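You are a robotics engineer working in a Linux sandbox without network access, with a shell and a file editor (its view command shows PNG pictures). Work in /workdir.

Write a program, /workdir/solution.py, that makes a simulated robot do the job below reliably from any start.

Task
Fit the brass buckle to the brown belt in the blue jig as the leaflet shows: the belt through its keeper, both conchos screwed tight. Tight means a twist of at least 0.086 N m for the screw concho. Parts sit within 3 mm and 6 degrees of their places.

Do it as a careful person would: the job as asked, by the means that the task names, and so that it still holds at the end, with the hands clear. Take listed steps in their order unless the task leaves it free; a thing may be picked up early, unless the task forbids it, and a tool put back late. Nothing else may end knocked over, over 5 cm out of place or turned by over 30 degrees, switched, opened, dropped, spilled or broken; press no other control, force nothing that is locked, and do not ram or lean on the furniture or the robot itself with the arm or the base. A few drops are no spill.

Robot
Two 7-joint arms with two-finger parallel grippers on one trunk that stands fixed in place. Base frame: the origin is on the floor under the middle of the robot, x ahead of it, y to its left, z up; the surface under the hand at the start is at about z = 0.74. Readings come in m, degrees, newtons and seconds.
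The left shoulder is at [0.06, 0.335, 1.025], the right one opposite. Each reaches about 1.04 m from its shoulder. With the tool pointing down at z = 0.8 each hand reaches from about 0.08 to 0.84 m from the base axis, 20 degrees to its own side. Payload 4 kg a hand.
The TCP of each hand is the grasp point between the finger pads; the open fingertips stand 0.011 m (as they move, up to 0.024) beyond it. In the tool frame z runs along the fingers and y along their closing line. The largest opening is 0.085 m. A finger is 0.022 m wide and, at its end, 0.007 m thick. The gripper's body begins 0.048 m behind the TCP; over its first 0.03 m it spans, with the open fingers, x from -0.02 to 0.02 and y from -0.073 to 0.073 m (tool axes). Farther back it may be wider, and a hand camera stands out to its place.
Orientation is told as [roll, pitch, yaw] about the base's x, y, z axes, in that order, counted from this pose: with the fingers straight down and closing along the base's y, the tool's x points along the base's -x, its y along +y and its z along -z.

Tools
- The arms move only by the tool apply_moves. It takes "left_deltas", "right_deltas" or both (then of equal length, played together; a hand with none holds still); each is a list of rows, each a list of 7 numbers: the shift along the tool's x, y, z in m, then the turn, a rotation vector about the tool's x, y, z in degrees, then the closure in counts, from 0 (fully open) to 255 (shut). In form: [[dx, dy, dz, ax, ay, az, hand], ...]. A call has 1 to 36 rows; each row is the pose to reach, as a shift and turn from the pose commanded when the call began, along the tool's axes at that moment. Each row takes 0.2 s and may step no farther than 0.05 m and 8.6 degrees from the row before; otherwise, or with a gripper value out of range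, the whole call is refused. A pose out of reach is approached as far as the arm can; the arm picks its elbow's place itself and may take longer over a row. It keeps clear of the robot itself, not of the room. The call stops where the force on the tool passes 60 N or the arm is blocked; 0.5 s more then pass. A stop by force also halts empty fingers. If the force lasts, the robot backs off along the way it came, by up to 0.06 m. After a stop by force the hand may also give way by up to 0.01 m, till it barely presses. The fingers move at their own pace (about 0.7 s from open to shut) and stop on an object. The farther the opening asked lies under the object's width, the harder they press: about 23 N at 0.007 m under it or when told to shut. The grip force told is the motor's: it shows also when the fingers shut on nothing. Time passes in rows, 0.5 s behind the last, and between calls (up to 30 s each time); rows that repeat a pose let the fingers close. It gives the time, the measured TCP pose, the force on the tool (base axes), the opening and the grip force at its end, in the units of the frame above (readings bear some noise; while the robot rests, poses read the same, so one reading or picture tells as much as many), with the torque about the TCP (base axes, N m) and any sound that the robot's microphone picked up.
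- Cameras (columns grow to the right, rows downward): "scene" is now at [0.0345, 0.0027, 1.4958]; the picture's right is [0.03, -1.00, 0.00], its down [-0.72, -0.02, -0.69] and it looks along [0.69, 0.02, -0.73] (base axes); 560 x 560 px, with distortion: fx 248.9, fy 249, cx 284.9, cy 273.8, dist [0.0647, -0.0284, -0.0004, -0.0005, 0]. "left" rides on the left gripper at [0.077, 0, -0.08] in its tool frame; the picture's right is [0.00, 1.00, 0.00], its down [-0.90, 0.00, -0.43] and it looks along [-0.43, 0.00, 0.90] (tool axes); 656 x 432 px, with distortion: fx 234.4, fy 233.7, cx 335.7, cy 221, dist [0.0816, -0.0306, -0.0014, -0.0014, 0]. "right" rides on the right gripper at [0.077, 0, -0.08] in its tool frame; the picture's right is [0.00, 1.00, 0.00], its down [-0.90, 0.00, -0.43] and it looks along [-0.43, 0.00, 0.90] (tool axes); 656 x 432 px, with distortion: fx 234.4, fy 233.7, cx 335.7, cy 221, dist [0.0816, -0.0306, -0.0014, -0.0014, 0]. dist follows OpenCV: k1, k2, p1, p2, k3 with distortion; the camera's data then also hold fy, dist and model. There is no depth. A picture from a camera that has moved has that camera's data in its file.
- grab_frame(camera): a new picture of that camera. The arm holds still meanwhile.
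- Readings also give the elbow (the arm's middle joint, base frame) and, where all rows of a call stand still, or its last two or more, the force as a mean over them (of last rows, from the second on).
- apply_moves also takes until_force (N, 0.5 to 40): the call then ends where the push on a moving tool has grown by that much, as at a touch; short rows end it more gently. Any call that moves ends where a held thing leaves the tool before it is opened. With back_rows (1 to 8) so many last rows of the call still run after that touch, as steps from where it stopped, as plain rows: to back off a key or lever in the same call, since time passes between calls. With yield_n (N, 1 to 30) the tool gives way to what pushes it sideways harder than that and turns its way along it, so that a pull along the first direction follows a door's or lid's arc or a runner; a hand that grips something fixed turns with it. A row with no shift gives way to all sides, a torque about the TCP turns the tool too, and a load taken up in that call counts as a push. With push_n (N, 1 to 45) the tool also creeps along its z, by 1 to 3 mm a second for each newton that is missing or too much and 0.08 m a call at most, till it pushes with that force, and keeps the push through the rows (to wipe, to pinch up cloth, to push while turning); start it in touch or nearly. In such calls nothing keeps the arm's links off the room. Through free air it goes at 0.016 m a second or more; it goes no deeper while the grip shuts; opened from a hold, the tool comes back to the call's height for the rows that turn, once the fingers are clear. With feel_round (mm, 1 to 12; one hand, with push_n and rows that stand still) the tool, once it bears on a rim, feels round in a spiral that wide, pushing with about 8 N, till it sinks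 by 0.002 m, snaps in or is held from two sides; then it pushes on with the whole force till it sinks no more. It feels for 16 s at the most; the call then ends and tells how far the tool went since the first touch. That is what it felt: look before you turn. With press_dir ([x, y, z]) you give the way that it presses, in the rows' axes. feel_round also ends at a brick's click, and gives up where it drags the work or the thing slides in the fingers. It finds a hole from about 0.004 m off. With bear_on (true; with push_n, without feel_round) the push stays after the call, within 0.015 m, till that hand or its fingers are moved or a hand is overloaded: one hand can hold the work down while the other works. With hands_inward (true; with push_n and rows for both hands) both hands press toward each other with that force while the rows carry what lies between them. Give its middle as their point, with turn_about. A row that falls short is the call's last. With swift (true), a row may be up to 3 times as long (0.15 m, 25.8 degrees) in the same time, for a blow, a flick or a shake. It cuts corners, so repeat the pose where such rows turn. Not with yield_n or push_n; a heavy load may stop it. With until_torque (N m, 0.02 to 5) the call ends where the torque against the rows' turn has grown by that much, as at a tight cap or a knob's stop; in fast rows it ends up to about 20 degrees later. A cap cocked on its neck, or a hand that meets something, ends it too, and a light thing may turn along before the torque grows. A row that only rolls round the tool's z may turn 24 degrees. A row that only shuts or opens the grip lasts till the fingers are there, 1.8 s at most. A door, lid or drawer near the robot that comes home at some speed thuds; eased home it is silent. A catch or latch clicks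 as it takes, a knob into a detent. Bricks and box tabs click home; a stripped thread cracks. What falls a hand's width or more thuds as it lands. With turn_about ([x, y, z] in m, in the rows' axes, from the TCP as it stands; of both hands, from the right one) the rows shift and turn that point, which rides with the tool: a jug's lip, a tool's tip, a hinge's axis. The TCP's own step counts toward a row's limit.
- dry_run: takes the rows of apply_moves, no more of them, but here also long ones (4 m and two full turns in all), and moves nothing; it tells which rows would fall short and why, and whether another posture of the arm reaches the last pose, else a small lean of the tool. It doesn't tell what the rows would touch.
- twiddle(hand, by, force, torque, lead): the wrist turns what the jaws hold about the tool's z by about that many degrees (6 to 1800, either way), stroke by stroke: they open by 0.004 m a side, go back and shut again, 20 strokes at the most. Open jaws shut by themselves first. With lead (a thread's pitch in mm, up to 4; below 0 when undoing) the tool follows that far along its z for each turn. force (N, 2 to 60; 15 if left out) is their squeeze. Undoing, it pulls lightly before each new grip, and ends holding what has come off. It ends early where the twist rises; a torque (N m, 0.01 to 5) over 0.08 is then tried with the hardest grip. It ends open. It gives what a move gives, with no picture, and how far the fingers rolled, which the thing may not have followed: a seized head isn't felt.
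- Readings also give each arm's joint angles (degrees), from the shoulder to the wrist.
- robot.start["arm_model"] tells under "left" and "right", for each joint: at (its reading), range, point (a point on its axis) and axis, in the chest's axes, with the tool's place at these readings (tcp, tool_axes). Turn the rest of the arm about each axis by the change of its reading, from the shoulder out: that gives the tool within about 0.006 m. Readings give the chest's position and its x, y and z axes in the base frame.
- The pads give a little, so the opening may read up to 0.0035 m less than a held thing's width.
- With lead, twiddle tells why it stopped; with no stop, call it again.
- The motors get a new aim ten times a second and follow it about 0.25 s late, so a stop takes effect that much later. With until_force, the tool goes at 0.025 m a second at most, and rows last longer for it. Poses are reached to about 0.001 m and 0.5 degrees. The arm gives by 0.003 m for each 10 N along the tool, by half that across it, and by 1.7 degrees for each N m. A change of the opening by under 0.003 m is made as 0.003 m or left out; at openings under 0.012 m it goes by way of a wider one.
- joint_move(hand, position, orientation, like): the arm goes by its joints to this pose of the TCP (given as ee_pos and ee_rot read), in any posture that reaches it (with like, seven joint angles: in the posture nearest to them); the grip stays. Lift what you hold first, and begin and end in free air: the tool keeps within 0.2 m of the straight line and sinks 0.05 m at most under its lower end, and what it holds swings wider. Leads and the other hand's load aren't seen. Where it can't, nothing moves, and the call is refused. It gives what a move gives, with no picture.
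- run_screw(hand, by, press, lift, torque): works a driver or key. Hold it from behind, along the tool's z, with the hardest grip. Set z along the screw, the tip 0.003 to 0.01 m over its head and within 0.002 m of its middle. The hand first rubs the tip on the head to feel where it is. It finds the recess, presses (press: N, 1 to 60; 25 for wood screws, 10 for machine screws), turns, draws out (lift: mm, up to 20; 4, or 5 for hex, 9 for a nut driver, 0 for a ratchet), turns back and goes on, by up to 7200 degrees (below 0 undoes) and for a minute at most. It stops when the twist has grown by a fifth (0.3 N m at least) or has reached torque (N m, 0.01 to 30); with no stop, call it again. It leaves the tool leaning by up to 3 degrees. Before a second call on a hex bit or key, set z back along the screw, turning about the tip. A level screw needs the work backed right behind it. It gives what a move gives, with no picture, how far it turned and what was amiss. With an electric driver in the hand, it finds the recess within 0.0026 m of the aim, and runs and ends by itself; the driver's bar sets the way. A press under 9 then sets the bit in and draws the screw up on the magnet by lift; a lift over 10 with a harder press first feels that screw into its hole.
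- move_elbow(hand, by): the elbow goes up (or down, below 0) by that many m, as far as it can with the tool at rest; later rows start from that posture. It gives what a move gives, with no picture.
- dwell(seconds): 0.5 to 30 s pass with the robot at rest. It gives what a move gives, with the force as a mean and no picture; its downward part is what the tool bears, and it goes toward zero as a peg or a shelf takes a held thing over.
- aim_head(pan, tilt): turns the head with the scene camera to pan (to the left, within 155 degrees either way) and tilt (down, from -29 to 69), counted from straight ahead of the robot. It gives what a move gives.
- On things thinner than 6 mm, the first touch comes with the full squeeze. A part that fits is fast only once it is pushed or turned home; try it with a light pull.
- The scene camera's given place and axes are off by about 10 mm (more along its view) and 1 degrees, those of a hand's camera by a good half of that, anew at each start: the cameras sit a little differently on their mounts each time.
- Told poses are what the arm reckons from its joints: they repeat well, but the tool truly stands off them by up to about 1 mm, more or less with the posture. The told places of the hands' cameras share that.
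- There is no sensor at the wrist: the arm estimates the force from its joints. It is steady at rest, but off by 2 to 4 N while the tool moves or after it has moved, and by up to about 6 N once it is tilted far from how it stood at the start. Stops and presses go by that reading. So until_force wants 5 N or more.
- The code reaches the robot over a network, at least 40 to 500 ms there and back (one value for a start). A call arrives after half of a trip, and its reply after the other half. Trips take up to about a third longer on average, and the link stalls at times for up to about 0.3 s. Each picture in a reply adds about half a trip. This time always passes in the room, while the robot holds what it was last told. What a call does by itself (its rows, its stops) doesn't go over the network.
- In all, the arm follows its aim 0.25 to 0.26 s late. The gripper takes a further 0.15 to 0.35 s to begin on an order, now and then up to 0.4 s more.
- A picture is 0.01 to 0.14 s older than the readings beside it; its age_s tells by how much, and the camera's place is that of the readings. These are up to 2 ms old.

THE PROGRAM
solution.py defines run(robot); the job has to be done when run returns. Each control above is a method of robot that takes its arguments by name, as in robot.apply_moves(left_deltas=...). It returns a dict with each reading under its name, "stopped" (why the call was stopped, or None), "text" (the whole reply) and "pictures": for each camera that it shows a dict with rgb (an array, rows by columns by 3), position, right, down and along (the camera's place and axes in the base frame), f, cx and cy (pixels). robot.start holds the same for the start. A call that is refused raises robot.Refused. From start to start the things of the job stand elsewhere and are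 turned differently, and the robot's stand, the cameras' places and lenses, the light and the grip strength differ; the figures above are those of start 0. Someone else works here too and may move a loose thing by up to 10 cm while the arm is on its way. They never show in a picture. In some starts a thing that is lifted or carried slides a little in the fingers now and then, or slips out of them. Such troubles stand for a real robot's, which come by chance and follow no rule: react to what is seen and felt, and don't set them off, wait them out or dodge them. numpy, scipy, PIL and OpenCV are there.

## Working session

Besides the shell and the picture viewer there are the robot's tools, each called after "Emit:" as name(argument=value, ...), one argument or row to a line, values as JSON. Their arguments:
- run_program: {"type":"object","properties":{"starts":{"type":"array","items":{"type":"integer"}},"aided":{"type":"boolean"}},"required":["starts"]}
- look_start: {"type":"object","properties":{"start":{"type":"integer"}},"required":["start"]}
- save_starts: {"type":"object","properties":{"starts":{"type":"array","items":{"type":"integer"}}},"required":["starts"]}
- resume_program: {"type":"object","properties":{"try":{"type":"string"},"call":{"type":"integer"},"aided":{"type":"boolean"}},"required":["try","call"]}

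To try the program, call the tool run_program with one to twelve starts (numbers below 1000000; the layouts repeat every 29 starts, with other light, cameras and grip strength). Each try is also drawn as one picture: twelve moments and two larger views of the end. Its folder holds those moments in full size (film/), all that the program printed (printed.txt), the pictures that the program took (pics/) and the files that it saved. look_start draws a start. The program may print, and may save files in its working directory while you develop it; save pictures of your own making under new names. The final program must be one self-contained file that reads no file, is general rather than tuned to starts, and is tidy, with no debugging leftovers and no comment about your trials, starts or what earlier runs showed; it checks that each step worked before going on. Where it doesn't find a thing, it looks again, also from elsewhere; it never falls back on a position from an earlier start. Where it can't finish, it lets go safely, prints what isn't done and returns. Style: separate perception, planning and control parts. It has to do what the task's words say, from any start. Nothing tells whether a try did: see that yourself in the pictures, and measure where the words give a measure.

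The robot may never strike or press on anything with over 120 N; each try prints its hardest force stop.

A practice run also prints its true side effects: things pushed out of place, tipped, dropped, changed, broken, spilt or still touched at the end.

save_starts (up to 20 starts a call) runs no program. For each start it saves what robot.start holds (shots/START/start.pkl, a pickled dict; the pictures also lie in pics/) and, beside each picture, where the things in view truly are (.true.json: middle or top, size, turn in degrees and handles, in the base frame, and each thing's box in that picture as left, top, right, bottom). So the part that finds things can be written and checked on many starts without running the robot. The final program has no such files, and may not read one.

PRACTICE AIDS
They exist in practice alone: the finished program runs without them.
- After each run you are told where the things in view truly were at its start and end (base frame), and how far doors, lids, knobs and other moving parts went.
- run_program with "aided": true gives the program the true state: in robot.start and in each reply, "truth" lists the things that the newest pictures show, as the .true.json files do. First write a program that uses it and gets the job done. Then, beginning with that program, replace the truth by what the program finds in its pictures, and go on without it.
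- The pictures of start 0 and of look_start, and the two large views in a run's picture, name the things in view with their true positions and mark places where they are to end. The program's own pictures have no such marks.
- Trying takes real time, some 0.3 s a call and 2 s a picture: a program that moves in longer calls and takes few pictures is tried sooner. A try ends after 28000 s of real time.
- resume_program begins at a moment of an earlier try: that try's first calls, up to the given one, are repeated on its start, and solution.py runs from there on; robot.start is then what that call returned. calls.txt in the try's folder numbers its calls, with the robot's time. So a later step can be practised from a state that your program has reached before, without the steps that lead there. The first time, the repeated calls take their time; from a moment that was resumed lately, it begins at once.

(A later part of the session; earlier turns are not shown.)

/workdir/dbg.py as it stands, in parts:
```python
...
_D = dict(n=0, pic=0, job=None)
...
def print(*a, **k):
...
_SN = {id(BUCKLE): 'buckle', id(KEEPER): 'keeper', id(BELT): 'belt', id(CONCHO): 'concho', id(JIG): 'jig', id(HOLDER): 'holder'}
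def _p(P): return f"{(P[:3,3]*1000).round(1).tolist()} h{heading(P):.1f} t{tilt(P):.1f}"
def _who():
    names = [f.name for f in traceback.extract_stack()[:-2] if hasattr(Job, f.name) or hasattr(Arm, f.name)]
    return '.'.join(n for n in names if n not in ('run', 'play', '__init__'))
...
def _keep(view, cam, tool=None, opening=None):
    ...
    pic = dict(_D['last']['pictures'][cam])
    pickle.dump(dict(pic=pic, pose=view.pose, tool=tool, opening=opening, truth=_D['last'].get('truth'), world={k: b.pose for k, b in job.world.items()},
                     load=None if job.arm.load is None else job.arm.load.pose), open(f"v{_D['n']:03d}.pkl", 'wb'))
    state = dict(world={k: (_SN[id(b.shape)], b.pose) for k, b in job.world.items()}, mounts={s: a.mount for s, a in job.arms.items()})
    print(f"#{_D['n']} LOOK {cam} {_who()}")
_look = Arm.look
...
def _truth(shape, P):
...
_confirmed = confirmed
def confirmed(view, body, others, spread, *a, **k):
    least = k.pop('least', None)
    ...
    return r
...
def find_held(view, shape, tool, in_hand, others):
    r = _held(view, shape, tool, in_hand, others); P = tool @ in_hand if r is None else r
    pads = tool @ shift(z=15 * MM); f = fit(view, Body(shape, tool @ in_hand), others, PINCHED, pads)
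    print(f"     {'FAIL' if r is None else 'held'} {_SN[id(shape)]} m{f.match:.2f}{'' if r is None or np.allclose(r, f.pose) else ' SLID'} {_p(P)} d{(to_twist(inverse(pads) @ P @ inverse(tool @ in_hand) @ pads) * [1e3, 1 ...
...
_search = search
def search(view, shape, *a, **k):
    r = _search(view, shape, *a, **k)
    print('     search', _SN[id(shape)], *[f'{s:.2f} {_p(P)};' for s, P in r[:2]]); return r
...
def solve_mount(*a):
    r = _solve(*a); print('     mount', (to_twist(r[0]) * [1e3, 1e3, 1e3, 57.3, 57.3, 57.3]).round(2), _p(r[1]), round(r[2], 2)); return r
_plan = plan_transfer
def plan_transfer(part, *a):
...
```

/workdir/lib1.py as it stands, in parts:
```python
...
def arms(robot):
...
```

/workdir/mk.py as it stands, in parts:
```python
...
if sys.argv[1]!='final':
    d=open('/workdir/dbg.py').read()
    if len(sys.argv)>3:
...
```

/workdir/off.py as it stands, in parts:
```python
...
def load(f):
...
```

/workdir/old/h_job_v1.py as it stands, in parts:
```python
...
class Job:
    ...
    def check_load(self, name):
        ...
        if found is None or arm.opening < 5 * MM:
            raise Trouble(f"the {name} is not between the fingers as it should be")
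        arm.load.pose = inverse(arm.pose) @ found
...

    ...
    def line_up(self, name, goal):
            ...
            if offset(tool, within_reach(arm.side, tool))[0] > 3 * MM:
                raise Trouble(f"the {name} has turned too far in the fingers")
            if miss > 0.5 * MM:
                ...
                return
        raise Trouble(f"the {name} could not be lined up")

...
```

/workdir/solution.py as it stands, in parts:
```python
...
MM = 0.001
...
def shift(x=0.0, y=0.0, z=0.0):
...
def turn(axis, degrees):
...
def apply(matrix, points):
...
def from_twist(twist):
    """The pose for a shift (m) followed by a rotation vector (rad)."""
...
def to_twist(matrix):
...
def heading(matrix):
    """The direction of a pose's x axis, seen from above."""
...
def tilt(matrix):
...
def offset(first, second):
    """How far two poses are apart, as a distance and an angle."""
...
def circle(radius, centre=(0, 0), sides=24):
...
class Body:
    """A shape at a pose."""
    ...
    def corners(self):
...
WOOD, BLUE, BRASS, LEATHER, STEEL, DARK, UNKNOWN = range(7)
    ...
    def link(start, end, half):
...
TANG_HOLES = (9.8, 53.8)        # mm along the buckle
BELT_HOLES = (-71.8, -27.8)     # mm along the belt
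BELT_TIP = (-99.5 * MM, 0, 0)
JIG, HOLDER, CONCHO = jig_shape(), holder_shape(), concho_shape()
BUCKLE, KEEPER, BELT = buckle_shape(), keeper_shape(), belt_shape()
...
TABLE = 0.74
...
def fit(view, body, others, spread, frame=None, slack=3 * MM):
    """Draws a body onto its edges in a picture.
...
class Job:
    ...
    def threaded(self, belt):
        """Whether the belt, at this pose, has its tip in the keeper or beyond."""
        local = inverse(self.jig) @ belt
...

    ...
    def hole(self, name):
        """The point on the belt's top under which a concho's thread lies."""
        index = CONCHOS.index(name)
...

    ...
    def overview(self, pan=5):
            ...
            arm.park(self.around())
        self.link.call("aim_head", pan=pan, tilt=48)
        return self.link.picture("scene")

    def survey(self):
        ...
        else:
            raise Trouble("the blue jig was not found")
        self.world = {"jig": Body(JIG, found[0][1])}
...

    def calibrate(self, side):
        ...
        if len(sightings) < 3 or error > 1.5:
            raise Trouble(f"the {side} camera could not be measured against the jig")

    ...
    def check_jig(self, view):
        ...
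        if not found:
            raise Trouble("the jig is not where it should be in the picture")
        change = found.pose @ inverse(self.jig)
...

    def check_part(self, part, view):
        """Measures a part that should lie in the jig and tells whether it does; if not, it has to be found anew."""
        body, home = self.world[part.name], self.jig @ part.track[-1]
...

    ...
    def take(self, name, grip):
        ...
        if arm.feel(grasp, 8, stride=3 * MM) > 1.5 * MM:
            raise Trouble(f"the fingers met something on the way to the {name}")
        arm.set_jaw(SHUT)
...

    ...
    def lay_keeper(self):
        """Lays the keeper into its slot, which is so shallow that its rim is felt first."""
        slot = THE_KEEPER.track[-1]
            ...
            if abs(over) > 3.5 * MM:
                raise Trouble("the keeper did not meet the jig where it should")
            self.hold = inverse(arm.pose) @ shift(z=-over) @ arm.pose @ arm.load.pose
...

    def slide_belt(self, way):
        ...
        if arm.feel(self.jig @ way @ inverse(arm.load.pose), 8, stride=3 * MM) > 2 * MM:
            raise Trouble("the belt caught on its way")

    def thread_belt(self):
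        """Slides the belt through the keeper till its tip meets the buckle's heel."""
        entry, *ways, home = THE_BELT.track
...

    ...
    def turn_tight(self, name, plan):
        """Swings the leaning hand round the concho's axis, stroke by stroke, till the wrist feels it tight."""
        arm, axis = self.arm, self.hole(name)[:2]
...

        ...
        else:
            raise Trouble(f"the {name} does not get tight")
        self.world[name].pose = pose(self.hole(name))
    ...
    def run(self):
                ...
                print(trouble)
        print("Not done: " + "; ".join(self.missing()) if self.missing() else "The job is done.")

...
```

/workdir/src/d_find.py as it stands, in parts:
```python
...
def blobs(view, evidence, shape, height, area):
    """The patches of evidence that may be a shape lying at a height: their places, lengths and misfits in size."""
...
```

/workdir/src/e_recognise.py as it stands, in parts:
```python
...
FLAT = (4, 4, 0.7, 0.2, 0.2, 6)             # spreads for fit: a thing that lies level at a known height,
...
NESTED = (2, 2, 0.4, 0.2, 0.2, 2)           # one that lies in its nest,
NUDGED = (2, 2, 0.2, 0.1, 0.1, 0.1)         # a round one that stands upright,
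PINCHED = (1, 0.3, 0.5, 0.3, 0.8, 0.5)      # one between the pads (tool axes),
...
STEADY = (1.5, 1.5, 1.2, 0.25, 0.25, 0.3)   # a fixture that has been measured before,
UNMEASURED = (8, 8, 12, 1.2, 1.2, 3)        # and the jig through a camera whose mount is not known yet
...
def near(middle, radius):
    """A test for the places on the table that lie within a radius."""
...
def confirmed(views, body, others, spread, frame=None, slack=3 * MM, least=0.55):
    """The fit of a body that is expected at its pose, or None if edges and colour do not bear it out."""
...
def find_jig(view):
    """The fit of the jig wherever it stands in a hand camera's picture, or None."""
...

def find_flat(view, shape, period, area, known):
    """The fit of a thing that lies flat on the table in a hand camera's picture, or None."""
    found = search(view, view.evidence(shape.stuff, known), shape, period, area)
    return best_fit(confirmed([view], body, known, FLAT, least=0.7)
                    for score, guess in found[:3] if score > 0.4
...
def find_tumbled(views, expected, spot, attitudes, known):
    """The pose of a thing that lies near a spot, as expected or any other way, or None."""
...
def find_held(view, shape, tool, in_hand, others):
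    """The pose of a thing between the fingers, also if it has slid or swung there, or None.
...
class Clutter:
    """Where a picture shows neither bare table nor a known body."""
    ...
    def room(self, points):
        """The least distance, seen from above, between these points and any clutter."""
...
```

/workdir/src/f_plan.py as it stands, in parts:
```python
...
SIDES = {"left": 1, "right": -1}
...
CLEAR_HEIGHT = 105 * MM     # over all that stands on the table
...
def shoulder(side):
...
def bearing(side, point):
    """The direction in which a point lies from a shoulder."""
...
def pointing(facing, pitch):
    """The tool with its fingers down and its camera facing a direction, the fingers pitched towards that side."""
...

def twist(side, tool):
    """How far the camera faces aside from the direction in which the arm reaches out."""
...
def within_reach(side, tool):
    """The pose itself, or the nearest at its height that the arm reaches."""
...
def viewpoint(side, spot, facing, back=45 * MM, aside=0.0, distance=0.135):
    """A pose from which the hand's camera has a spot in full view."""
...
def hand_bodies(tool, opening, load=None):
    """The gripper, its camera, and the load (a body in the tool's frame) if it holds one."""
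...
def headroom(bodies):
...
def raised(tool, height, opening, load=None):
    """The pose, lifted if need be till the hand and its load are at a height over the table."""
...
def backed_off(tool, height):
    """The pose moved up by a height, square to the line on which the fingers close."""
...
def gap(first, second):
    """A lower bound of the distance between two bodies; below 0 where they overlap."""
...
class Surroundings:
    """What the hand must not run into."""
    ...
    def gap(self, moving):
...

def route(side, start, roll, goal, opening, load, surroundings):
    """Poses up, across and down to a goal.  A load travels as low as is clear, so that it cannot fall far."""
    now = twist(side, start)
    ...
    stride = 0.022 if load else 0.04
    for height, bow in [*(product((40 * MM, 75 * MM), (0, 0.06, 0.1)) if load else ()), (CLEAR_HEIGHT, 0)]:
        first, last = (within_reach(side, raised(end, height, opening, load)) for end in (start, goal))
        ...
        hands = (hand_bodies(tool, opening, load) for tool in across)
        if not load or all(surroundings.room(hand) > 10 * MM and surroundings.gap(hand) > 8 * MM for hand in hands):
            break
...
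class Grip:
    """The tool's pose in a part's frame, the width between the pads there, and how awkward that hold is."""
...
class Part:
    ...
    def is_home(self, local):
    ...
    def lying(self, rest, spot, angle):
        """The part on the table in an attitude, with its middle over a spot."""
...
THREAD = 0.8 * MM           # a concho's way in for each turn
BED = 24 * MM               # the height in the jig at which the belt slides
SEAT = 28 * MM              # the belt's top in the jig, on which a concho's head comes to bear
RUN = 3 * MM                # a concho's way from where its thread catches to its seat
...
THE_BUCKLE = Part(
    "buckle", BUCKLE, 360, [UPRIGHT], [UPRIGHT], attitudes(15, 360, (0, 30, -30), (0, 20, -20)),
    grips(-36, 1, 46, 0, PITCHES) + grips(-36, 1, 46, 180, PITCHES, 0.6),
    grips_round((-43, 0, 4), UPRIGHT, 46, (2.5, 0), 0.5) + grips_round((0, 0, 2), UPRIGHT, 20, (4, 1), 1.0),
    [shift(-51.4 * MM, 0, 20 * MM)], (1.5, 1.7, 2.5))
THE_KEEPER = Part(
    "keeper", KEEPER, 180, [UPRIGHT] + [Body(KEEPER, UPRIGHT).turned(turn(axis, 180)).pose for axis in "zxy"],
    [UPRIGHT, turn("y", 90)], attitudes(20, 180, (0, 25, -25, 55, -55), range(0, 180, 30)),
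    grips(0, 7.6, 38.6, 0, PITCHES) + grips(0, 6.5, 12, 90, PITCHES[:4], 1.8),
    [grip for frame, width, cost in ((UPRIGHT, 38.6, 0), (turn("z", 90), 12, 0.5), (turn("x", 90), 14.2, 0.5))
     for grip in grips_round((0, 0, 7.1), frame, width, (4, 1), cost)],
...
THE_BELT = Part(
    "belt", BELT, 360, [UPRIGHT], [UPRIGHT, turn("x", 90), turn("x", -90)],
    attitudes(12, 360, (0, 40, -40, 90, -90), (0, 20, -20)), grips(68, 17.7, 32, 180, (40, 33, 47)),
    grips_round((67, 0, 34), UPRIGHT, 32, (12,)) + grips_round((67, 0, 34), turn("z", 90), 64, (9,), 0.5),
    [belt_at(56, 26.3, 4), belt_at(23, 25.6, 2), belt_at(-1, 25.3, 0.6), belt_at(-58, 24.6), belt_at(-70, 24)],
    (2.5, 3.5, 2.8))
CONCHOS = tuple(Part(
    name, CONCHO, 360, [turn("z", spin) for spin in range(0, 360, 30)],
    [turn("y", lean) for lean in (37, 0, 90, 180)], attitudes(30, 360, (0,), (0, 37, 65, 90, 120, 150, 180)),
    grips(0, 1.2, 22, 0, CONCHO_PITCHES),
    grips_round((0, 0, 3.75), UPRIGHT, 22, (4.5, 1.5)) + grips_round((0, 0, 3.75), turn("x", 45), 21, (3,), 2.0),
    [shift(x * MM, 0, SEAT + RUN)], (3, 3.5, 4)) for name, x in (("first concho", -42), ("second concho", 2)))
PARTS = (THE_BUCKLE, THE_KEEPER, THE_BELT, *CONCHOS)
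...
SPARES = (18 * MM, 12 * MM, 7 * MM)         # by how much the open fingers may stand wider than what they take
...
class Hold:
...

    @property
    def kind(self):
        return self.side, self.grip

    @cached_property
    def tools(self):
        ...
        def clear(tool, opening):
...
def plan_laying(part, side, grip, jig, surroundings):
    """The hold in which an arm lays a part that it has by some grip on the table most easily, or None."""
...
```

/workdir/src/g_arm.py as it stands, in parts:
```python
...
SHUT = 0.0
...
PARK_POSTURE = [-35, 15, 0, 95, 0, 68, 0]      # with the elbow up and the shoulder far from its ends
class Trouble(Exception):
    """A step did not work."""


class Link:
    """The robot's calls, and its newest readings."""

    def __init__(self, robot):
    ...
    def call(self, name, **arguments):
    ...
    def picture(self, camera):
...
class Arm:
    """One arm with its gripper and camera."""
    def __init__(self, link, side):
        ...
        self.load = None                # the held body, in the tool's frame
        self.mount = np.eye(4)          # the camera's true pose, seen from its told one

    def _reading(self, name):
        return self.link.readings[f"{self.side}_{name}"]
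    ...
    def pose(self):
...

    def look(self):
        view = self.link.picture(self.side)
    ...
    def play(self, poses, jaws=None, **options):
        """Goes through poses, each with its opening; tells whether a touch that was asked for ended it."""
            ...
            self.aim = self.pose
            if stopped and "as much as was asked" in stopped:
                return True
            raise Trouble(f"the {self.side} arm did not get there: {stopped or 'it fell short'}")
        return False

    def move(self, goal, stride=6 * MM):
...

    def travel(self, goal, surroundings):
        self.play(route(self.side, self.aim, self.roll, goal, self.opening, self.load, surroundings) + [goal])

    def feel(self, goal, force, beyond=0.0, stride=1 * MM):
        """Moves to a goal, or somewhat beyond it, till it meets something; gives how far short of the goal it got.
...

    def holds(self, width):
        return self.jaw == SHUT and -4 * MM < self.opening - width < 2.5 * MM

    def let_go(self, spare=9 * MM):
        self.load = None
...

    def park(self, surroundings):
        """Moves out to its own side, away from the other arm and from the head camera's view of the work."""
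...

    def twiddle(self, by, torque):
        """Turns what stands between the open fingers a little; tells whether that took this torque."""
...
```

```bash
cd /workdir && python3 - <<'E'
def sub(f,a,b,cnt=1):
    s=open(f).read(); assert a in s,(f,a); open(f,'w').write(s.replace(a,b,cnt))
s=open('src/f_plan.py').read().replace('twist(side','swivel(side'); open('src/f_plan.py','w').write(s)
f='src/g_arm.py'
sub(f,'''    """A step did not work."""
''','''    """A step did not work."""


class Shortfall(Trouble):
    """An arm did not get as far as it was told, though nothing stopped it."""
''')
sub(f,'''            if stopped and "as much as was asked" in stopped:
                return True
            raise Trouble(f"the {self.side} arm did not get there: {stopped or 'it fell short'}")
''','''            if not stopped:
                raise Shortfall(f"the {self.side} arm fell short")
            if "as much as was asked" in stopped:
                return True
            raise Trouble(stopped)
''')
sub(f,'''    def travel(self, goal, surroundings):
''','''    def travel(self, goal, surroundings):
        if not self.load and self.wound_up():
            self.unwind()
''')
sub(f,'''    def holds(self, width):
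        return self.jaw == SHUT and -4 * MM < self.opening - width < 2.5 * MM

''','''    def holds_something(self):
        return self.jaw == SHUT and self.opening > 5 * MM

''')
s=open(f).read()
a=s.index('    def park('); b=s.index('    def twiddle')
s=s[:a]+'''    def wound_up(self):
        """Whether the shoulder has turned over or a joint of the wrist is near its end."""
        return (np.abs(self._reading("joint angles"))[[2, 4, 5, 6]] > (110, 168, 115, 168)).any()

    def unwind(self):
        """Rises well clear of the table and goes by the joints to the parking place, in an easy posture."""
        with suppress(Shortfall):
            self.rise(max(1.0 - self.aim[2, 3], 0.0))
        angles = Rotation.from_matrix((self.parking @ turn("y", 180))[:3, :3]).as_euler("xyz", degrees=True)
        self.link.call("joint_move", hand=self.side, position=self.parking[:3, 3].tolist(),
                       orientation=angles.tolist(), like=PARK_POSTURE)
        self.aim = self.pose

    def park(self, surroundings):
        """Moves out to its own side, away from the other arm and from the head camera's view of the work."""
        if offset(self.pose, self.parking)[0] > 0.02:
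            with suppress(Shortfall):
                self.travel(self.parking, surroundings)
        if offset(self.pose, self.parking)[0] > 0.02 or abs(self._reading("joint angles")[2]) > 70:
            self.unwind()

'''+s[b:]
s=s.replace('''        self.mount = np.eye(4)          # the camera's true pose, seen from its told one
''','''        self.mount = np.eye(4)          # the camera's true pose, seen from its told one
        self.parking = shift(0.40, 0.56 * SIDES[side], 1.0) @ pointing(35 * SIDES[side], 0)
''')
open(f,'w').write(s)
E
cat > src/h_job.py <<'E'


# ============================================================== the job: what is where

class Bench:
    """The things on the table as they were last seen."""

    def __init__(self):
        self.bodies = {}                # by name
        self.vague = set()              # the names of those that may well lie otherwise
        self.clutter = None

    def __getitem__(self, name):
        return self.bodies[name]

    def note(self, name, body, sure=True):
        self.bodies[name] = body
        self.vague = self.vague - {name} if sure else self.vague | {name}

    def knows(self, name):
        return name in self.bodies and name not in self.vague

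    @property
    def jig(self):
        return self["jig"].pose

    def others(self, *names):
        return [body for name, body in self.bodies.items() if name not in names]

    def around(self, *names):
        return Surroundings(self.others(*names), self.clutter)

    def lying_on(self, fixture):
        base = self[fixture]
        return [body for body in self.others("jig", "holder") if headroom([body]) > 5 * MM
                and (np.abs(apply(inverse(base.pose), body.middle)) < base.shape.corners.max(0) + 0.01)[:2].all()]

    def in_place(self, part):
        return self.knows(part.name) and part.is_home(inverse(self.jig) @ self[part.name].pose)

    def threaded(self, belt):
        """Whether the belt, at this pose, has its tip in the keeper or beyond."""
        local = inverse(self.jig) @ belt
        x, y, z = apply(local, BELT_TIP) / MM
        return -75 < x < 48 and abs(y) < 6 and 20 < z < 32 and abs(heading(local)) < 12 and tilt(local) < 12

    def at_rest(self, part, seen):
        """The exact pose of a part if it lies by itself on the bare table, else None."""
        where = part.at_rest(seen)
        return where if where is not None and self.around(part.name).gap([Body(part.shape, where)]) > MM else None

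    def lies_true(self, part):
        """Whether a part lies so that a hold on it will be exact enough for the jig."""
        body = self[part.name]
        if part is THE_BELT and self.threaded(body.pose):
            return True
        upright = tilt(body.pose) < 1 and gap(body, self["jig"]) > 5 * MM
        return upright or self.at_rest(part, body.pose) is not None

    def hole(self, concho):
        """The point on the belt's top under which a concho's thread lies."""
        index = CONCHOS.index(concho)
        spots = [apply(self[name].pose, (holes[index] * MM, 0, 0))
                 for name, holes in (("buckle", TANG_HOLES), ("belt", BELT_HOLES))]
        return np.r_[np.average(spots, axis=0, weights=(2, 1))[:2], self.jig[2, 3] + SEAT]

    def measure(self, fixture, view, load=()):
        """Measures a fixture afresh, with the arm as it stands, and moves what lies on it along."""
        base = self[fixture]
        found = confirmed([view], base, [*self.others(fixture), *load], STEADY, base.pose, 2 * MM, least=0.45)
        if found:
            change = found.pose @ inverse(base.pose)
            for body in [base, *self.lying_on(fixture)]:
                body.pose = change @ body.pose
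        return bool(found)

    def check(self, part, view):
        """Measures a part that should lie in the jig and tells whether it does; if not, it has to be found anew."""
        body, home = self[part.name], self.jig @ part.track[-1]
        level = Body(part.shape, shift(*body.pose[:2, 3], home[2, 3]) @ turn("z", heading(body.pose)))
        found = confirmed([view], level, self.others(part.name), NESTED, least=0.45)
        home = bool(found) and part.is_home(inverse(self.jig) @ found.pose)
        self.note(part.name, Body(part.shape, found.pose) if home else level, sure=home)
        return home


# ============================================================== the job: looking and handling

VANTAGES = ((45 * MM, 0.14), (0.11, 0.0), (45 * MM, -0.14))     # further views of a spot: how far back and aside


class Worker:
    """Looks for things and handles them, with one arm at a time."""

    def __init__(self, robot):
        self.link, self.bench = Link(robot), Bench()
        self.arms = {side: Arm(self.link, side) for side in SIDES}
        self.arm = self.arms["left"]    # the one at work; the other is parked
        self.held = None                # the part in the hand,
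        self.seated = None              # and its pose there when it was gripped or last slid

    # ---------------------------------------------------------- looking

    def use(self, side):
        if self.arm.side != side:
            self.arm.park(self.bench.around())
            self.arm = self.arms[side]
        return self.arm

    def nearer(self, spot):
        """The arm to look at a spot with; the one at work unless the other is much nearer."""
        return min(SIDES, key=lambda side: np.linalg.norm(spot - shoulder(side)) - 0.1 * (side == self.arm.side))

    def view_of(self, spot, *vantage, side=None, turned=0):
        """A picture of a spot, taken by a hand that faces along its arm or is turned from that."""
        arm = self.use(side or self.nearer(spot))
        arm.set_jaw(max(arm.jaw, 60 * MM))
        goal = viewpoint(arm.side, spot, bearing(arm.side, spot) + turned, *vantage)
        with suppress(Shortfall):
            arm.travel(within_reach(arm.side, raised(goal, CLEAR_HEIGHT, arm.opening)), self.bench.around())
        return arm.look()

    def views_round(self, spot, shape):
        side, distance = self.nearer(spot), 0.125 + 0.8 * shape.radius
        return [self.view_of(spot, *vantage, distance, side=side) for vantage in ((35 * MM, 0.0), *VANTAGES)]

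    def overview(self, pan=5):
        """A picture from the head, set right by the jig in it once that is known."""
        for arm in self.arms.values():
            arm.park(self.bench.around())
        self.link.call("aim_head", pan=pan, tilt=48)
        return self.link.picture("scene")

    def survey(self):
        """Finds the jig, measures both hand cameras against it, and then notes roughly where the rest lies."""
        bench = self.bench
        for pan in (5, 25, -20):
            view = self.overview(pan)
            found = search(view, view.evidence(BLUE), JIG, 180, on_table)
            if found and found[0][0] > 0.4:
                break
        else:
            raise Trouble("the blue jig was not found")
        bench.note("jig", Body(JIG, found[0][1]))
        for side in ("right", "left"):
            self.calibrate(side)
        view.pose = pose(bench.jig[:3, 3] - found[0][1][:3, 3]) @ view.pose
        wanted = [("belt", BELT, 360, 0.55), ("holder", HOLDER, 180, 0.3), ("buckle", BUCKLE, 360, 0.35),
                  ("keeper", KEEPER, 180, 0.4)]
        for name, shape, period, least in wanted:
            area = near(bench.jig[:3, 3], 0.33 if name == "holder" else 0.6)
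            found = search(view, view.evidence(shape.stuff, bench.others(name)), shape, period, area)
            if found and found[0][0] > least:
                bench.note(name, Body(shape, found[0][1]), sure=False)
        bench.clutter = Clutter(view, bench.others())

    def calibrate(self, side):
        arm, bench, sightings = self.use(side), self.bench, []
        for turned in (0, 60, 115, -60, -115):
            view = self.view_of(apply(bench.jig, (0, 0, 0.02)), side=side, turned=turned)
            found = confirmed([view], bench["jig"], [], UNMEASURED, bench.jig, 8 * MM) if sightings else None
            found = found or find_jig(view)
            if found:
                sightings.append((view, found))
                arm.mount, jig, error = solve_mount(sightings, found.pose, 0.02)
                bench.note("jig", Body(JIG, jig))
        if len(sightings) < 3 or error > 1.5:
            raise Trouble(f"the {side} camera could not be measured against the jig")

    def sweep(self):
        """Spots from which, all in all, the table round the jig is seen."""
        return [apply(self.bench.jig, (x, y, 0)) for y in (-0.17, 0.02) for x in (0.12, 0.3, -0.12, -0.35)]

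    def find_holder(self):
        """Finds the holder and the conchos that stand in it."""
        bench = self.bench
        for spot in [bench["holder"].middle] * ("holder" in bench.bodies) + self.sweep():
            view = self.view_of(spot)
            found = find_flat(view, HOLDER, 180, near(spot, 0.2), bench.others("holder"), least=0.55)
            if found:
                break
        else:
            raise Trouble("the conchos' holder was not found")
        bench.note("holder", Body(HOLDER, found.pose))
        seats = sorted((found.pose @ shift(side * 26 * MM, 0, 16 * MM) for side in (1, -1)),
                       key=lambda seat: offset(seat, bench.jig)[0])
        for concho, seat in zip(CONCHOS, seats):
            found = confirmed([view], Body(CONCHO, seat), bench.others(concho.name), NUDGED, least=0.4)
            bench.note(concho.name, Body(CONCHO, found.pose if found else seat), sure=bool(found))

    def leads(self, part, view, spot, radius):
        """The places in a picture where a part may lie, the likeliest first, each with how unlikely it is."""
        evidence = view.evidence(part.shape.stuff, self.bench.others(part.name))
        found = blobs(view, evidence, part.shape, TABLE + 18 * MM, near(spot, radius))
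        return sorted(((np.linalg.norm((place - spot)[:2]) + 0.06 * misfit + 0.1 * self.bench.clutter.covers(place), place)
                       for place, _, misfit in found if misfit < 1.6), key=score_of)

    def sight(self, part, spot, tried):
        """Looks for a part round a spot: lying flat and free, or else, from several sides, in any way."""
        bench, known = self.bench, self.bench.others(part.name)
        view, around = self.view_of(spot), bench.around(part.name)
        expected = bench.bodies.get(part.name, Body(part.shape, pose(spot)))
        flat = part.shape is not CONCHO and find_flat(view, part.shape, part.period, near(spot, 0.17), known)
        if flat and around.gap([Body(part.shape, flat.pose)]) > 12 * MM:
            return flat.pose
        for _, place in self.leads(part, view, spot, 0.2)[:3]:
            if all(np.linalg.norm(place - other) > 25 * MM for other in tried):
                tried.append(place)
                views = self.views_round(place, part.shape)
                found = (find_concho(views, place, part.tumbles, known) if part.shape is CONCHO
                         else find_tumbled(views, expected, place, part.tumbles, known))
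                if found is not None and around.gap([Body(part.shape, found)]) > -5 * MM:
                    return found
        return None

    def spots_for(self, part):
        """Where to look for a part: where it was last seen, where the head shows its colour, and all round."""
        last = self.bench[part.name if part.name in self.bench.bodies else "jig"].middle
        yield np.r_[last[:2], TABLE + 15 * MM]
        yield from (place for _, place in self.leads(part, self.overview(), last, 0.8)[:3])
        yield from self.sweep()

    def hunt(self, part):
        tried = []
        for spot in self.spots_for(part):
            seen = self.sight(part, spot, tried)
            if seen is not None:
                exact = self.bench.at_rest(part, seen)
                return self.bench.note(part.name, Body(part.shape, seen if exact is None else exact))
        raise Trouble(f"the {part.name} was not found")

    def measure_load(self, view):
        """Measures the held part in the hand; tells whether it was seen there."""
        arm = self.arm
        if not arm.holds_something():
            raise Trouble(f"the {self.held.name} has left the fingers")
        found = find_held(view, arm.load.shape, arm.pose, self.seated, self.bench.others())
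        if found is not None:
            arm.load.pose = inverse(arm.pose) @ found
            distance, angle = offset(self.seated, arm.load.pose)
            if distance > 2 * MM or angle > 1.5:
                self.seated = arm.load.pose
        return found is not None

    # ---------------------------------------------------------- handling

    def pick(self, part, hold, exact):
        """Takes a part after a last look from nearby; exact tells whether the hold has to be just as planned."""
        arm, bench, grip = self.use(hold.side), self.bench, hold.grip
        body = Body(part.shape, hold.way[-1])
        bench.note(part.name, body, sure=False)
        arm.set_jaw(hold.opening)
        grasp = body.pose @ grip.tool
        over = body.corners[:, 2].max() + 15 * MM - TABLE - headroom(hand_bodies(grasp, hold.opening))
        arm.travel(within_reach(arm.side, backed_off(grasp, over)), bench.around())
        view = arm.look()
        for fixture in {"jig", "holder"} & set(bench.bodies):
            if any(other is body for other in bench.lying_on(fixture)):
                bench.measure(fixture, view)
        found = find_again(view, body, bench.others(part.name))
        if found is None:
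            raise Trouble(f"the {part.name} is no longer where it was seen")
        body.pose = pose(np.r_[(found - body.pose)[:2, 3], 0.0] + body.pose[:3, 3], found[:3, :3])
        grasp = body.pose @ grip.tool
        arm.move(within_reach(arm.side, backed_off(grasp, over)))
        if arm.feel(grasp, 8, stride=3 * MM) > (1.5 if exact else 3) * MM:
            raise Trouble(f"the fingers met something on the way to the {part.name}")
        arm.set_jaw(SHUT)
        excess = arm.opening - grip.width
        if not arm.holds_something() or not (-4 * MM < excess < 2.5 * MM if exact else abs(excess) < 10 * MM):
            raise Trouble(f"the fingers did not shut on the {part.name} as they should")
        # The pads centre and align the part, but along their faces it stays where it was.
        missed = from_twist(to_twist(inverse(arm.pose) @ grasp) * (1, 0, 1, 0, 1, 0))
        self.held, self.seated = part, missed @ inverse(grip.tool)
        arm.load = Body(part.shape, self.seated)
        del bench.bodies[part.name]

    def carry(self, goal):
        """Lifts the held part, sees whether a long one has swung in the fingers, and brings it to a pose."""
        arm = self.arm
        arm.move(within_reach(arm.side, shift(z=18 * MM) @ arm.aim), 4 * MM)
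        if arm.load.shape.radius > 30 * MM:
            self.measure_load(arm.look())
        arm.travel(within_reach(arm.side, goal @ inverse(arm.load.pose)), self.bench.around())

    def line_up(self, goal):
        """Brings the held part to a pose in the jig's frame, measuring both in one picture till they agree."""
        arm, bench, name = self.arm, self.bench, self.held.name
        for _ in range(4):
            view = arm.look()
            if not self.measure_load(view):
                raise Trouble(f"the {name} is not between the fingers as it should be")
            if not bench.measure("jig", view, [arm.carried]):
                raise Trouble("the jig is not where it should be in the picture")
            wanted = Body(arm.load.shape, bench.jig @ goal)
            miss = np.linalg.norm(arm.carried.corners - wanted.corners, axis=1).max()
            tool = wanted.pose @ inverse(arm.carried.pose) @ arm.aim
            if offset(tool, within_reach(arm.side, tool))[0] > 3 * MM:
                raise Trouble(f"the {name} has turned too far in the fingers")
            if miss > 0.5 * MM:
                arm.move(tool)
            if miss < 2 * MM:
                return
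        raise Trouble(f"the {name} could not be lined up")

    def touch_down(self, way):
        """Lowers the held part by a way, or till it rests; gives how far short of that it stopped."""
        return self.arm.feel(shift(z=-way) @ self.arm.aim, 6, beyond=4.5 * MM)

    def sink(self, height, slips):
        """Lowers the held part to a height in the jig; where it lands on a rim, it is tried at slips (mm) beside."""
        arm, jig, above = self.arm, self.bench.jig, self.arm.aim
        for slip in [None, *slips]:
            if slip is not None:
                arm.move(pose(jig[:3, :2] @ slip * MM) @ above)
            if -3 * MM < self.touch_down(arm.carried.pose[2, 3] - jig[2, 3] - height) < 1.6 * MM:
                return
        raise Trouble(f"the {self.held.name} did not go down into its place")

    def release(self, spare=SPARES[-1] + 2 * MM):
        self.bench.note(self.held.name, self.arm.carried, sure=False)
        self.held = None
        self.arm.let_go(spare)

    def slide_belt(self, way):
        arm = self.arm
        if arm.feel(self.bench.jig @ way @ inverse(arm.load.pose), 8, stride=3 * MM) > 2 * MM:
            raise Trouble("the belt caught on its way")

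    def belt_along(self):
        """Where the held belt is along the jig."""
        return (inverse(self.bench.jig) @ self.arm.carried.pose)[0, 3]

    def lay_down(self, hold):
        """Lays the held part on the table; a threaded belt is drawn out of the keeper first."""
        arm = self.arm
        if self.held is THE_BELT and self.bench.threaded(arm.carried.pose):
            for way in THE_BELT.track[::-1]:
                if way[0, 3] > self.belt_along():
                    self.slide_belt(way)
        self.carry(shift(z=hold.drop + 14 * MM) @ hold.way[-1])
        self.touch_down(headroom(hand_bodies(arm.pose, arm.opening, arm.load)))
        self.release()
        arm.rise(25 * MM)

    def free_hand(self):
        """Leaves the hand empty and clear of things, and notes roughly where what it had is now."""
        arm, bench = self.arm, self.bench
        if self.held:
            self.link.call("dwell", seconds=1)
        if self.held and arm.holds_something():
            grip = Grip(inverse(arm.load.pose), arm.opening, 0.0)
            hold = plan_laying(self.held, arm.side, grip, bench.jig, bench.around())
            try:
                if hold is None:
                    raise Trouble(f"there is no room to lay the {self.held.name} down")
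                self.lay_down(hold)
            except Trouble as trouble:
                print(trouble)
                if self.held and arm.holds_something():
                    self.touch_down(headroom([arm.carried]))
        if self.held:
            self.release()
        elif arm.jaw == SHUT:
            arm.let_go()
        with suppress(Shortfall):
            arm.rise(30 * MM)


# ============================================================== the job: the leaflet's steps

TWIST = 0.12                # N m, with a margin over the 0.086 that counts as tight
MOST_STEPS, MOST_TROUBLES = 90, 16


class Job(Worker):
    """Works through the leaflet, and makes good what goes wrong."""

    def __init__(self, robot):
        super().__init__(robot)
        self.penalties = {}             # for holds that have been tried
        self.tight = set()
        self.troubled = False           # the hand may not be free
        self.in_doubt = False           # what lies in the jig may have been moved

    def move_on(self, part, direct=True):
        """Takes a part and puts it into the jig or, where no one hold does that, lays it down so that one will."""
        bench = self.bench
        transfer = plan_transfer(part, bench[part.name].pose, direct and bench.lies_true(part), bench.jig,
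                                 bench.around(part.name), self.penalties)
        if transfer is None:
            bench.vague.add(part.name)
            raise Trouble(f"the {part.name} cannot be taken as it lies")
        self.penalties[transfer.pick.kind] = self.penalties.get(transfer.pick.kind, 0) + 0.3
        self.pick(part, transfer.pick, transfer.final)
        if not transfer.final:
            return self.lay_down(transfer.put)
        put = {THE_BUCKLE: self.lay_buckle, THE_KEEPER: self.lay_keeper, THE_BELT: self.thread_belt}
        put.get(part, self.set_concho)(inverse(bench.jig) @ transfer.put.way[-1])
        self.release()
        self.arm.rise(35 * MM)
        view = self.arm.look()
        bench.measure("jig", view)
        if not bench.check(part, view):
            raise Trouble(f"the {part.name} is not seen to lie right in the jig")
        self.in_doubt = part is THE_BELT

    def lay_buckle(self, nest):
        self.carry(self.bench.jig @ shift(z=22 * MM) @ nest)
        self.line_up(shift(z=9 * MM) @ nest)
        self.sink(nest[2, 3], [(-1.2, 0), (1.2, 0), (0, 1.2), (0, -1.2)])
        self.line_up(shift(z=0.5 * MM) @ nest)

    def lay_keeper(self, slot):
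        """Lays the keeper into its slot, which is so shallow that its rim is felt first."""
        arm, bench = self.arm, self.bench
        self.carry(bench.jig @ shift(9 * MM, 0, 22 * MM) @ slot)
        self.line_up(shift(9 * MM, 0, 9 * MM) @ slot)
        over = self.touch_down(arm.carried.pose[2, 3] - bench.jig[2, 3] - BED)
        if abs(over) > 3.5 * MM:
            raise Trouble("the keeper did not meet the jig where it should")
        self.seated = inverse(arm.pose) @ shift(z=-over) @ arm.carried.pose
        arm.rise(4 * MM)
        self.line_up(shift(z=6.5 * MM) @ slot)
        arm.load.pose = self.seated
        self.sink(slot[2, 3], [(x, 0) for x in (-0.9, 0.9, -1.8, 1.8)] + [(0, 1.5), (0, -1.5)])

    def thread_belt(self, home):
        """Slides the belt through the keeper till its tip meets the buckle's heel."""
        arm, bench, (entry, *ways, _) = self.arm, self.bench, THE_BELT.track
        if not bench.threaded(arm.carried.pose):
            self.carry(bench.jig @ shift(z=16 * MM) @ entry)
            self.line_up(entry)
        for way in ways:
            if way[0, 3] < self.belt_along():
                self.slide_belt(way)
                self.line_up(way)
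        arm.feel(bench.jig @ home @ inverse(arm.load.pose), 6, beyond=4.5 * MM)

    def set_concho(self, spun):
        """Stands the held concho in its hole."""
        bench = self.bench
        seat = pose(apply(inverse(bench.jig), bench.hole(self.held)), spun[:3, :3])
        self.carry(bench.jig @ shift(z=22 * MM) @ seat)
        self.line_up(shift(z=10 * MM) @ seat)
        self.sink(SEAT + RUN, [*circle(1.3, sides=6), *circle(2.6, sides=8)])

    def turn_tight(self, concho):
        """Swings the leaning hand round the concho's axis, stroke by stroke, till the wrist feels it tight."""
        bench, name = self.bench, concho.name
        plan = plan_screwing(concho, bench.hole(concho), self.arm.side, bench.around(name))
        if plan is None:
            raise Trouble(f"the {name} cannot be reached to turn it")
        arm, spare = self.use(plan.side), plan.grip.width + 9 * MM

        def hand(swung, turned):
            height = max(RUN - THREAD * turned / 360, 0.0)
            return shift(z=height) @ pose(bench.hole(concho)) @ turn("z", plan.first - swung) @ plan.grip.tool

        arm.set_jaw(spare)
        arm.travel(shift(z=20 * MM) @ hand(0, 0), bench.around(), low=True)
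        bench.measure("jig", arm.look())
        arm.move(shift(z=15 * MM) @ hand(0, 0))
        if arm.feel(hand(0, 0), 8, stride=3 * MM) > 1.5 * MM:
            raise Trouble(f"the fingers met something on the way to the {name}")
        swings = np.linspace(0, plan.stroke, int(np.ceil(plan.stroke / 7.5)) + 1)
        turned, due = 0.0, 360 * RUN / THREAD + 30
        for _ in range(3):
            while turned < due:
                forth = [hand(swung, turned + swung) for swung in swings]
                turned += plan.stroke
                back = [hand(swung, turned) for swung in swings[::-1]]
                arm.play(forth + back, [SHUT] * len(forth) + [spare] * len(back))
            arm.move(hand(plan.stroke / 2 - 10, turned))
            tight = arm.twiddle(20, TWIST)
            arm.move(hand(0, turned))
            if tight:
                break
            due += 400
        else:
            bench.vague.add(name)
            raise Trouble(f"the {name} does not get tight")
        self.tight.add(concho)
        bench.note(name, Body(CONCHO, pose(bench.hole(concho))))
        arm.rise(25 * MM)

    # ---------------------------------------------------------- the whole

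    def recover(self):
        self.free_hand()
        self.troubled = False

    def review(self):
        """Looks whether the buckle, the keeper and the belt still lie where they were put."""
        bench = self.bench
        laid = [part for part in PARTS[:3] if bench.in_place(part)]
        if laid and not self.tight:
            view = self.view_of(apply(bench.jig, (-0.01, 0, 0.025)))
            bench.measure("jig", view)
            for part in laid:
                bench.check(part, view)
        self.in_doubt = False

    def undone(self):
        return [part for part in PARTS
                if (part not in self.tight if part in CONCHOS else not self.bench.in_place(part))]

    def next_step(self):
        bench = self.bench
        if self.troubled:
            return self.recover
        if bench.clutter is None:
            return self.survey
        if not self.undone():
            return None
        part = self.undone()[0]
        if part is not THE_BUCKLE and part is not THE_KEEPER and not bench.knows("holder"):
            return self.find_holder
        if not bench.knows(part.name):
            return partial(self.hunt, part)
        in_the_way = not bench.in_place(part) and gap(bench[part.name], bench["jig"]) < 5 * MM
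        if self.in_doubt and not in_the_way:
            return self.review
        if part in (THE_BUCKLE, THE_KEEPER) and "belt" in bench.bodies and bench.threaded(bench["belt"].pose):
            return partial(self.move_on, THE_BELT, direct=False)
        return partial(self.turn_tight if bench.in_place(part) else self.move_on, part)

    def attempt(self, step):
        try:
            step()
        except Trouble as trouble:
            print(trouble)
            self.troubled = self.in_doubt = True
        return not self.troubled

    def run(self):
        troubles = 0
        for _ in range(MOST_STEPS):
            step = self.next_step()
            if step is None or troubles == MOST_TROUBLES:
                break
            troubles += not self.attempt(step)
        for step in (self.free_hand, *(partial(arm.park, self.bench.around()) for arm in self.arms.values())):
            self.attempt(step)
        for part in self.undone():
            print(f"Not done: the {part.name} is not {'screwed tight' if part in CONCHOS else 'in its place'}.")
        if not self.undone():
            print("The job is done.")


def run(robot):
    Job(robot).run()
E
python3 - <<'E'
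def sub(f,a,b,cnt=1):
    s=open(f).read(); assert a in s,(f,a); open(f,'w').write(s.replace(a,b,cnt))
f='/workdir/src/g_arm.py'
sub(f,'''    def look(self):''','''    @property
    def carried(self):
        return Body(self.load.shape, self.pose @ self.load.pose)

    def look(self):''')
sub(f,'''    def travel(self, goal, surroundings):''','''    def travel(self, goal, surroundings, low=False):''')
sub(f,'''        self.play(route(self.side, self.aim, self.roll, goal, self.opening, self.load, surroundings) + [goal])''',
'''        low = low or self.load is not None
        self.play(route(self.side, self.aim, self.roll, goal, self.opening, self.load, surroundings, low) + [goal])''')
f='/workdir/src/f_plan.py'
sub(f,'''def route(side, start, roll, goal, opening, load, surroundings):
    """Poses up, across and down to a goal.  A load travels as low as is clear, so that it cannot fall far."""''',
'''def route(side, start, roll, goal, opening, load, surroundings, low):
    """Poses up, across and down to a goal; over everything or, as suits a load that may fall, as low as is clear."""''')
sub(f,"(0, 0.06, 0.1)) if load else ())","(0, 0.06, 0.1)) if low else ())")
sub(f,"        if not load or all(","        if not low or all(")
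f='/workdir/src/e_recognise.py'
sub(f,"def find_flat(view, shape, period, area, known):","def find_flat(view, shape, period, area, known, least=0.7):")
sub(f,"known, FLAT, least=0.7)","known, FLAT, least=least)")
open(f,'a').write('''
    def covers(self, spot):
        return self.room(spot[None]) < self.STEP
''')
E
python3 - <<'E'
s=open('/workdir/dbg.py').read()
s=s.replace("hasattr(Job, f.name)","hasattr(Job, f.name) and f.name != 'attempt'")
s=s.replace("world={k: b.pose for k, b in job.world.items()},","world={k: b.pose for k, b in job.bench.bodies.items()},")
s=s.replace("    state = dict(world={k: (_SN[id(b.shape)], b.pose) for k, b in job.world.items()}, mounts={s: a.mount for s, a in job.arms.items()})\n","")
s=s.replace("def confirmed(view, body, others, spread, *a, **k):","def confirmed(view, body, others, spread, *a, **k):")
s=s.replace("f = fit(view, Body(shape, tool @ in_hand), others, PINCHED, pads)","f = fit([view], Body(shape, tool @ in_hand), others, PINCHED, pads)")
s=s.replace("""def search(view, shape, *a, **k):
    r = _search(view, shape, *a, **k)""","""def search(view, evidence, shape, *a, **k):
    r = _search(view, evidence, shape, *a, **k)""")
a=s.index('_plan = plan_transfer')
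s=s[:a]+'''def _hold(h):
    t = h.tools[-1]
    return f"[{h.side[0]} f{heading(t):.0f} p{np.degrees(np.arcsin(t[2, 0])):.0f} r{np.degrees(np.arcsin(t[2, 1])):.0f} w{h.grip.width*1e3:.0f}/{h.opening*1e3:.0f} c{h.cost:.1f} d{h.drop*1e3:.0f} {_p(h.way[-1])}]"
_plan = plan_transfer
def plan_transfer(part, *a):
    t0 = time.process_time(); t = _plan(part, *a)
    print('     plan', part.name, t and ('FINAL' if t.final else 'STAGE') + _hold(t.pick) + _hold(t.put), f'{time.process_time() - t0:.0f}s'); return t
_plans = plan_screwing
def plan_screwing(*a):
    t = _plans(*a)
    print('     plan screwing', t and (t.side, round(np.degrees(np.arcsin(t.grip.tool[2, 0]))), round(t.first), t.stroke)); return t
_fc = find_concho
def find_concho(*a):
    r = _fc(*a); print('     tumbled concho', 'None' if r is None else _p(r) + _truth(CONCHO, r)); return r
_fa = find_again
def find_again(view, body, others):
    r = _fa(view, body, others); print('     again', 'None' if r is None else _p(r) + _truth(body.shape, r)); return r
_leads = Job.leads
def _leads2(self, *a):
    r = _leads(self, *a); print('     leads', [(round(float(s), 2), (p[:2] * 1e3).round().tolist()) for s, p in r[:4]]); return r
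Job.leads = _leads2
_next = Job.next_step
def _next2(self):
    b = self.bench
    pickle.dump(dict(world={k: (_SN[id(x.shape)], x.pose) for k, x in b.bodies.items()}, vague=b.vague, mounts={s: a.mount for s, a in self.arms.items()}, side=self.arm.side,
                     tight={p.name for p in self.tight}, doubt=self.in_doubt, troubled=self.troubled, held=self.held and self.held.name, hold=self.seated, load=self.arm.load and (_SN[id(self.arm.load.shape)], self.arm.load.pose), jaw=self.arm.jaw, clutter=None if b.clutter is None else b.clutter.distances.astype(np.float16)), open(f"state{_D['n']:03d}.pkl", 'wb'))
    step = _next(self)
    print(f"=== STEP after call {_D['n']}:", getattr(getattr(step, 'func', step), '__name__', None), *[p.name for p in getattr(step, 'args', ())])
    return step
Job.next_step = _next2
RESUME = None
def _start(robot):
    if 'left_joint angles' not in robot.start: robot.start.update(robot.dwell(seconds=0.5))
    job = _D['job'] = Job(robot); b = job.bench
    if RESUME:
        s = pickle.loads(RESUME); shapes = dict(buckle=BUCKLE, keeper=KEEPER, belt=BELT, concho=CONCHO, jig=JIG, holder=HOLDER); parts = {p.name: p for p in PARTS}
        b.bodies = {k: Body(shapes[n], from_twist(to_twist(P))) for k, (n, P) in s['world'].items()}
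        b.vague = s.get('vague', {k for k in ('buckle', 'keeper', 'belt') if k in b.bodies and b[k].pose[2, 3] < 0.75} | ({'holder'} if 'first concho' not in b.bodies and 'second concho' not in b.bodies else set()))
        for side, m in s['mounts'].items(): job.arms[side].mount = m
        job.arm = job.arms[s['side']]; job.tight = {parts[n] for n in s['tight']}; _D['n'] = s['n']
        job.in_doubt, job.held = s.get('doubt', False), parts.get(s.get('held')); job.troubled = s.get('troubled', job.in_doubt); job.arm.jaw = s.get('jaw', job.arm.jaw)
        job.seated = s.get('hold')
        if s.get('load'): job.arm.load = Body(shapes[s['load'][0]], s['load'][1])
        b.clutter = Clutter.__new__(Clutter); b.clutter.distances = s['clutter'].astype(float)
    return job
def run(robot):
    try:
        _start(robot).run()
    except Exception:
        print(traceback.format_exc()[-900:])
'''
open('/workdir/dbg.py','w').write(s)
E
python3 mk.py dev; python3 -m pyflakes solution.py 2>&1 | head
```

```text
python3.13: No module named pyflakes
```

```bash
cd /workdir && cat > t13.py <<'E'
"t13.py part: chains of transfers from all rests"
from refine import *
from multiprocessing import Pool
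shapes=dict(buckle=BUCKLE,keeper=KEEPER,belt=BELT,concho=CONCHO,jig=JIG,holder=HOLDER)
def bench(f):
    s=pickle.load(open(f,'rb')); b=Bench(); b.bodies={k:Body(shapes[n],P) for k,(n,P) in s['world'].items()}
    b.clutter=Clutter.__new__(Clutter); b.clutter.distances=s['clutter'].astype(float); return b
def hs(h):
    t=h.tools[-1]; return f"{h.side[0]} s{swivel(h.side,t):.0f} p{np.degrees(np.arcsin(t[2,0])):.0f} r{np.degrees(np.arcsin(t[2,1])):.0f} w{h.grip.width*1e3:.0f} c{h.cost:.1f} d{h.drop*1e3:.0f}"
def one(a):
    f,i,r,yaw=a; part=PARTS[i]; b=bench(f); P=part.lying(part.rests[r],apply(b.jig,(0.1,-0.15,0)),yaw).pose; txt=f'rest{r} yaw{yaw}'; t0=time.time()
    for k in range(5):
        T=plan_transfer(part,P,True,b.jig,b.around(part.name),{})
        if T is None: txt+=' NONE'; break
        txt+=f' [{hs(T.pick)} > {hs(T.put)} t{tilt(T.put.way[-1]):.0f}]'
        if T.final: break
        P=part.at_rest(T.put.way[-1])
    return txt+f' {time.time()-t0:.0f}s'
if __name__=='__main__':
    i=int(sys.argv[1]); f=sys.argv[2]
    with Pool(2) as p: print('\n'.join(p.map(one,[(f,i,r,y) for r in range(len(PARTS[i].rests)) for y in map(int,sys.argv[3:])])))
E
ls runs/018_start0/state* runs/020_start1/state*; export OMP_NUM_THREADS=1; python3 t13.py 3 runs/018_start0/state106.pkl 0 100 200;
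```

```text
runs/018_start0/state045.pkl
runs/018_start0/state074.pkl
runs/018_start0/state106.pkl
runs/018_start0/state139.pkl
runs/018_start0/state149.pkl
runs/018_start0/state161.pkl
runs/018_start0/state187.pkl
runs/018_start0/state191.pkl
runs/018_start0/state218.pkl
runs/018_start0/state222.pkl
runs/018_start0/state246.pkl
runs/018_start0/state250.pkl
runs/018_start0/state253.pkl
runs/018_start0/state256.pkl
runs/018_start0/state259.pkl
runs/018_start0/state262.pkl
runs/018_start0/state265.pkl
runs/018_start0/state268.pkl
runs/018_start0/state271.pkl
runs/018_start0/state274.pkl
runs/020_start1/state000.pkl
runs/020_start1/state027.pkl
runs/020_start1/state048.pkl
runs/020_start1/state084.pkl
runs/020_start1/state122.pkl
runs/020_start1/state154.pkl
runs/020_start1/state188.pkl
rest0 yaw0 [r s-22 p-11 r0 w22 c0.1 d0 > r s0 p26 r0 w22 c0.0 d0 t0] 0s
rest0 yaw100 [l s131 p-27 r0 w22 c0.2 d0 > l s-6 p10 r0 w22 c0.0 d0 t0] 0s
rest0 yaw200 [l s-115 p-7 r0 w22 c0.3 d0 > l s-45 p30 r0 w22 c0.2 d0 t0] 0s
rest1 yaw0 [l s12 p10 r0 w22 c0.0 d0 > l s-6 p10 r0 w22 c0.0 d0 t0] 0s
rest1 yaw100 [l s-10 p10 r0 w22 c0.0 d0 > l s-6 p10 r0 w22 c0.0 d0 t0] 0s
rest1 yaw200 [l s1 p10 r0 w22 c0.0 d0 > l s-6 p10 r0 w22 c0.0 d0 t0] 0s
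rest2 yaw0 [r s-23 p-9 r0 w22 c0.1 d0 > r s-117 p44 r0 w22 c0.3 d0 t37] [l s-23 p-23 r0 w22 c0.1 d0 > l s-7 p14 r0 w22 c0.0 d0 t0] 11s
rest2 yaw100 [r s57 p-36 r0 w22 c0.1 d0 > r s26 p17 r0 w22 c0.1 d0 t37] [l s76 p-27 r0 w22 c0.1 d0 > l s-6 p10 r0 w22 c0.0 d0 t0] 10s
rest2 yaw200 [r s-6 p9 r-0 w22 c0.0 d0 > r s-145 p-44 r0 w22 c0.0 d0 t37] [l s76 p-27 r0 w22 c0.1 d0 > l s-6 p10 r0 w22 c0.0 d0 t0] 14s
rest3 yaw0 [r s28 p-27 r0 w22 c0.1 d0 > r s110 p63 r0 w22 c1.7 d0 t90] [r s65 p-36 r0 w22 c0.1 d0 > r s26 p17 r0 w22 c0.1 d0 t37] [l s76 p-27 r0 w22 c0.1 d0 > l s-6 p10 r0 w22 c0.0 d0 t0] 29s
rest3 yaw100 [r s36 p-27 r0 w22 c0.1 d0 > r s110 p63 r0 w22 c1.7 d0 t90] [r s65 p-36 r0 w22 c0.1 d0 > r s26 p17 r0 w22 c0.1 d0 t37] [l s76 p-27 r0 w22 c0.1 d0 > l s-6 p10 r0 w22 c0.0 d0 t0] 30s
rest3 yaw200 [r s20 p-27 r0 w22 c0.0 d0 > r s110 p63 r0 w22 c1.7 d0 t90] [r s65 p-36 r0 w22 c0.1 d0 > r s26 p17 r0 w22 c0.1 d0 t37] [l s76 p-27 r0 w22 c0.1 d0 > l s-6 p10 r0 w22 c0.0 d0 t0] 27s
```

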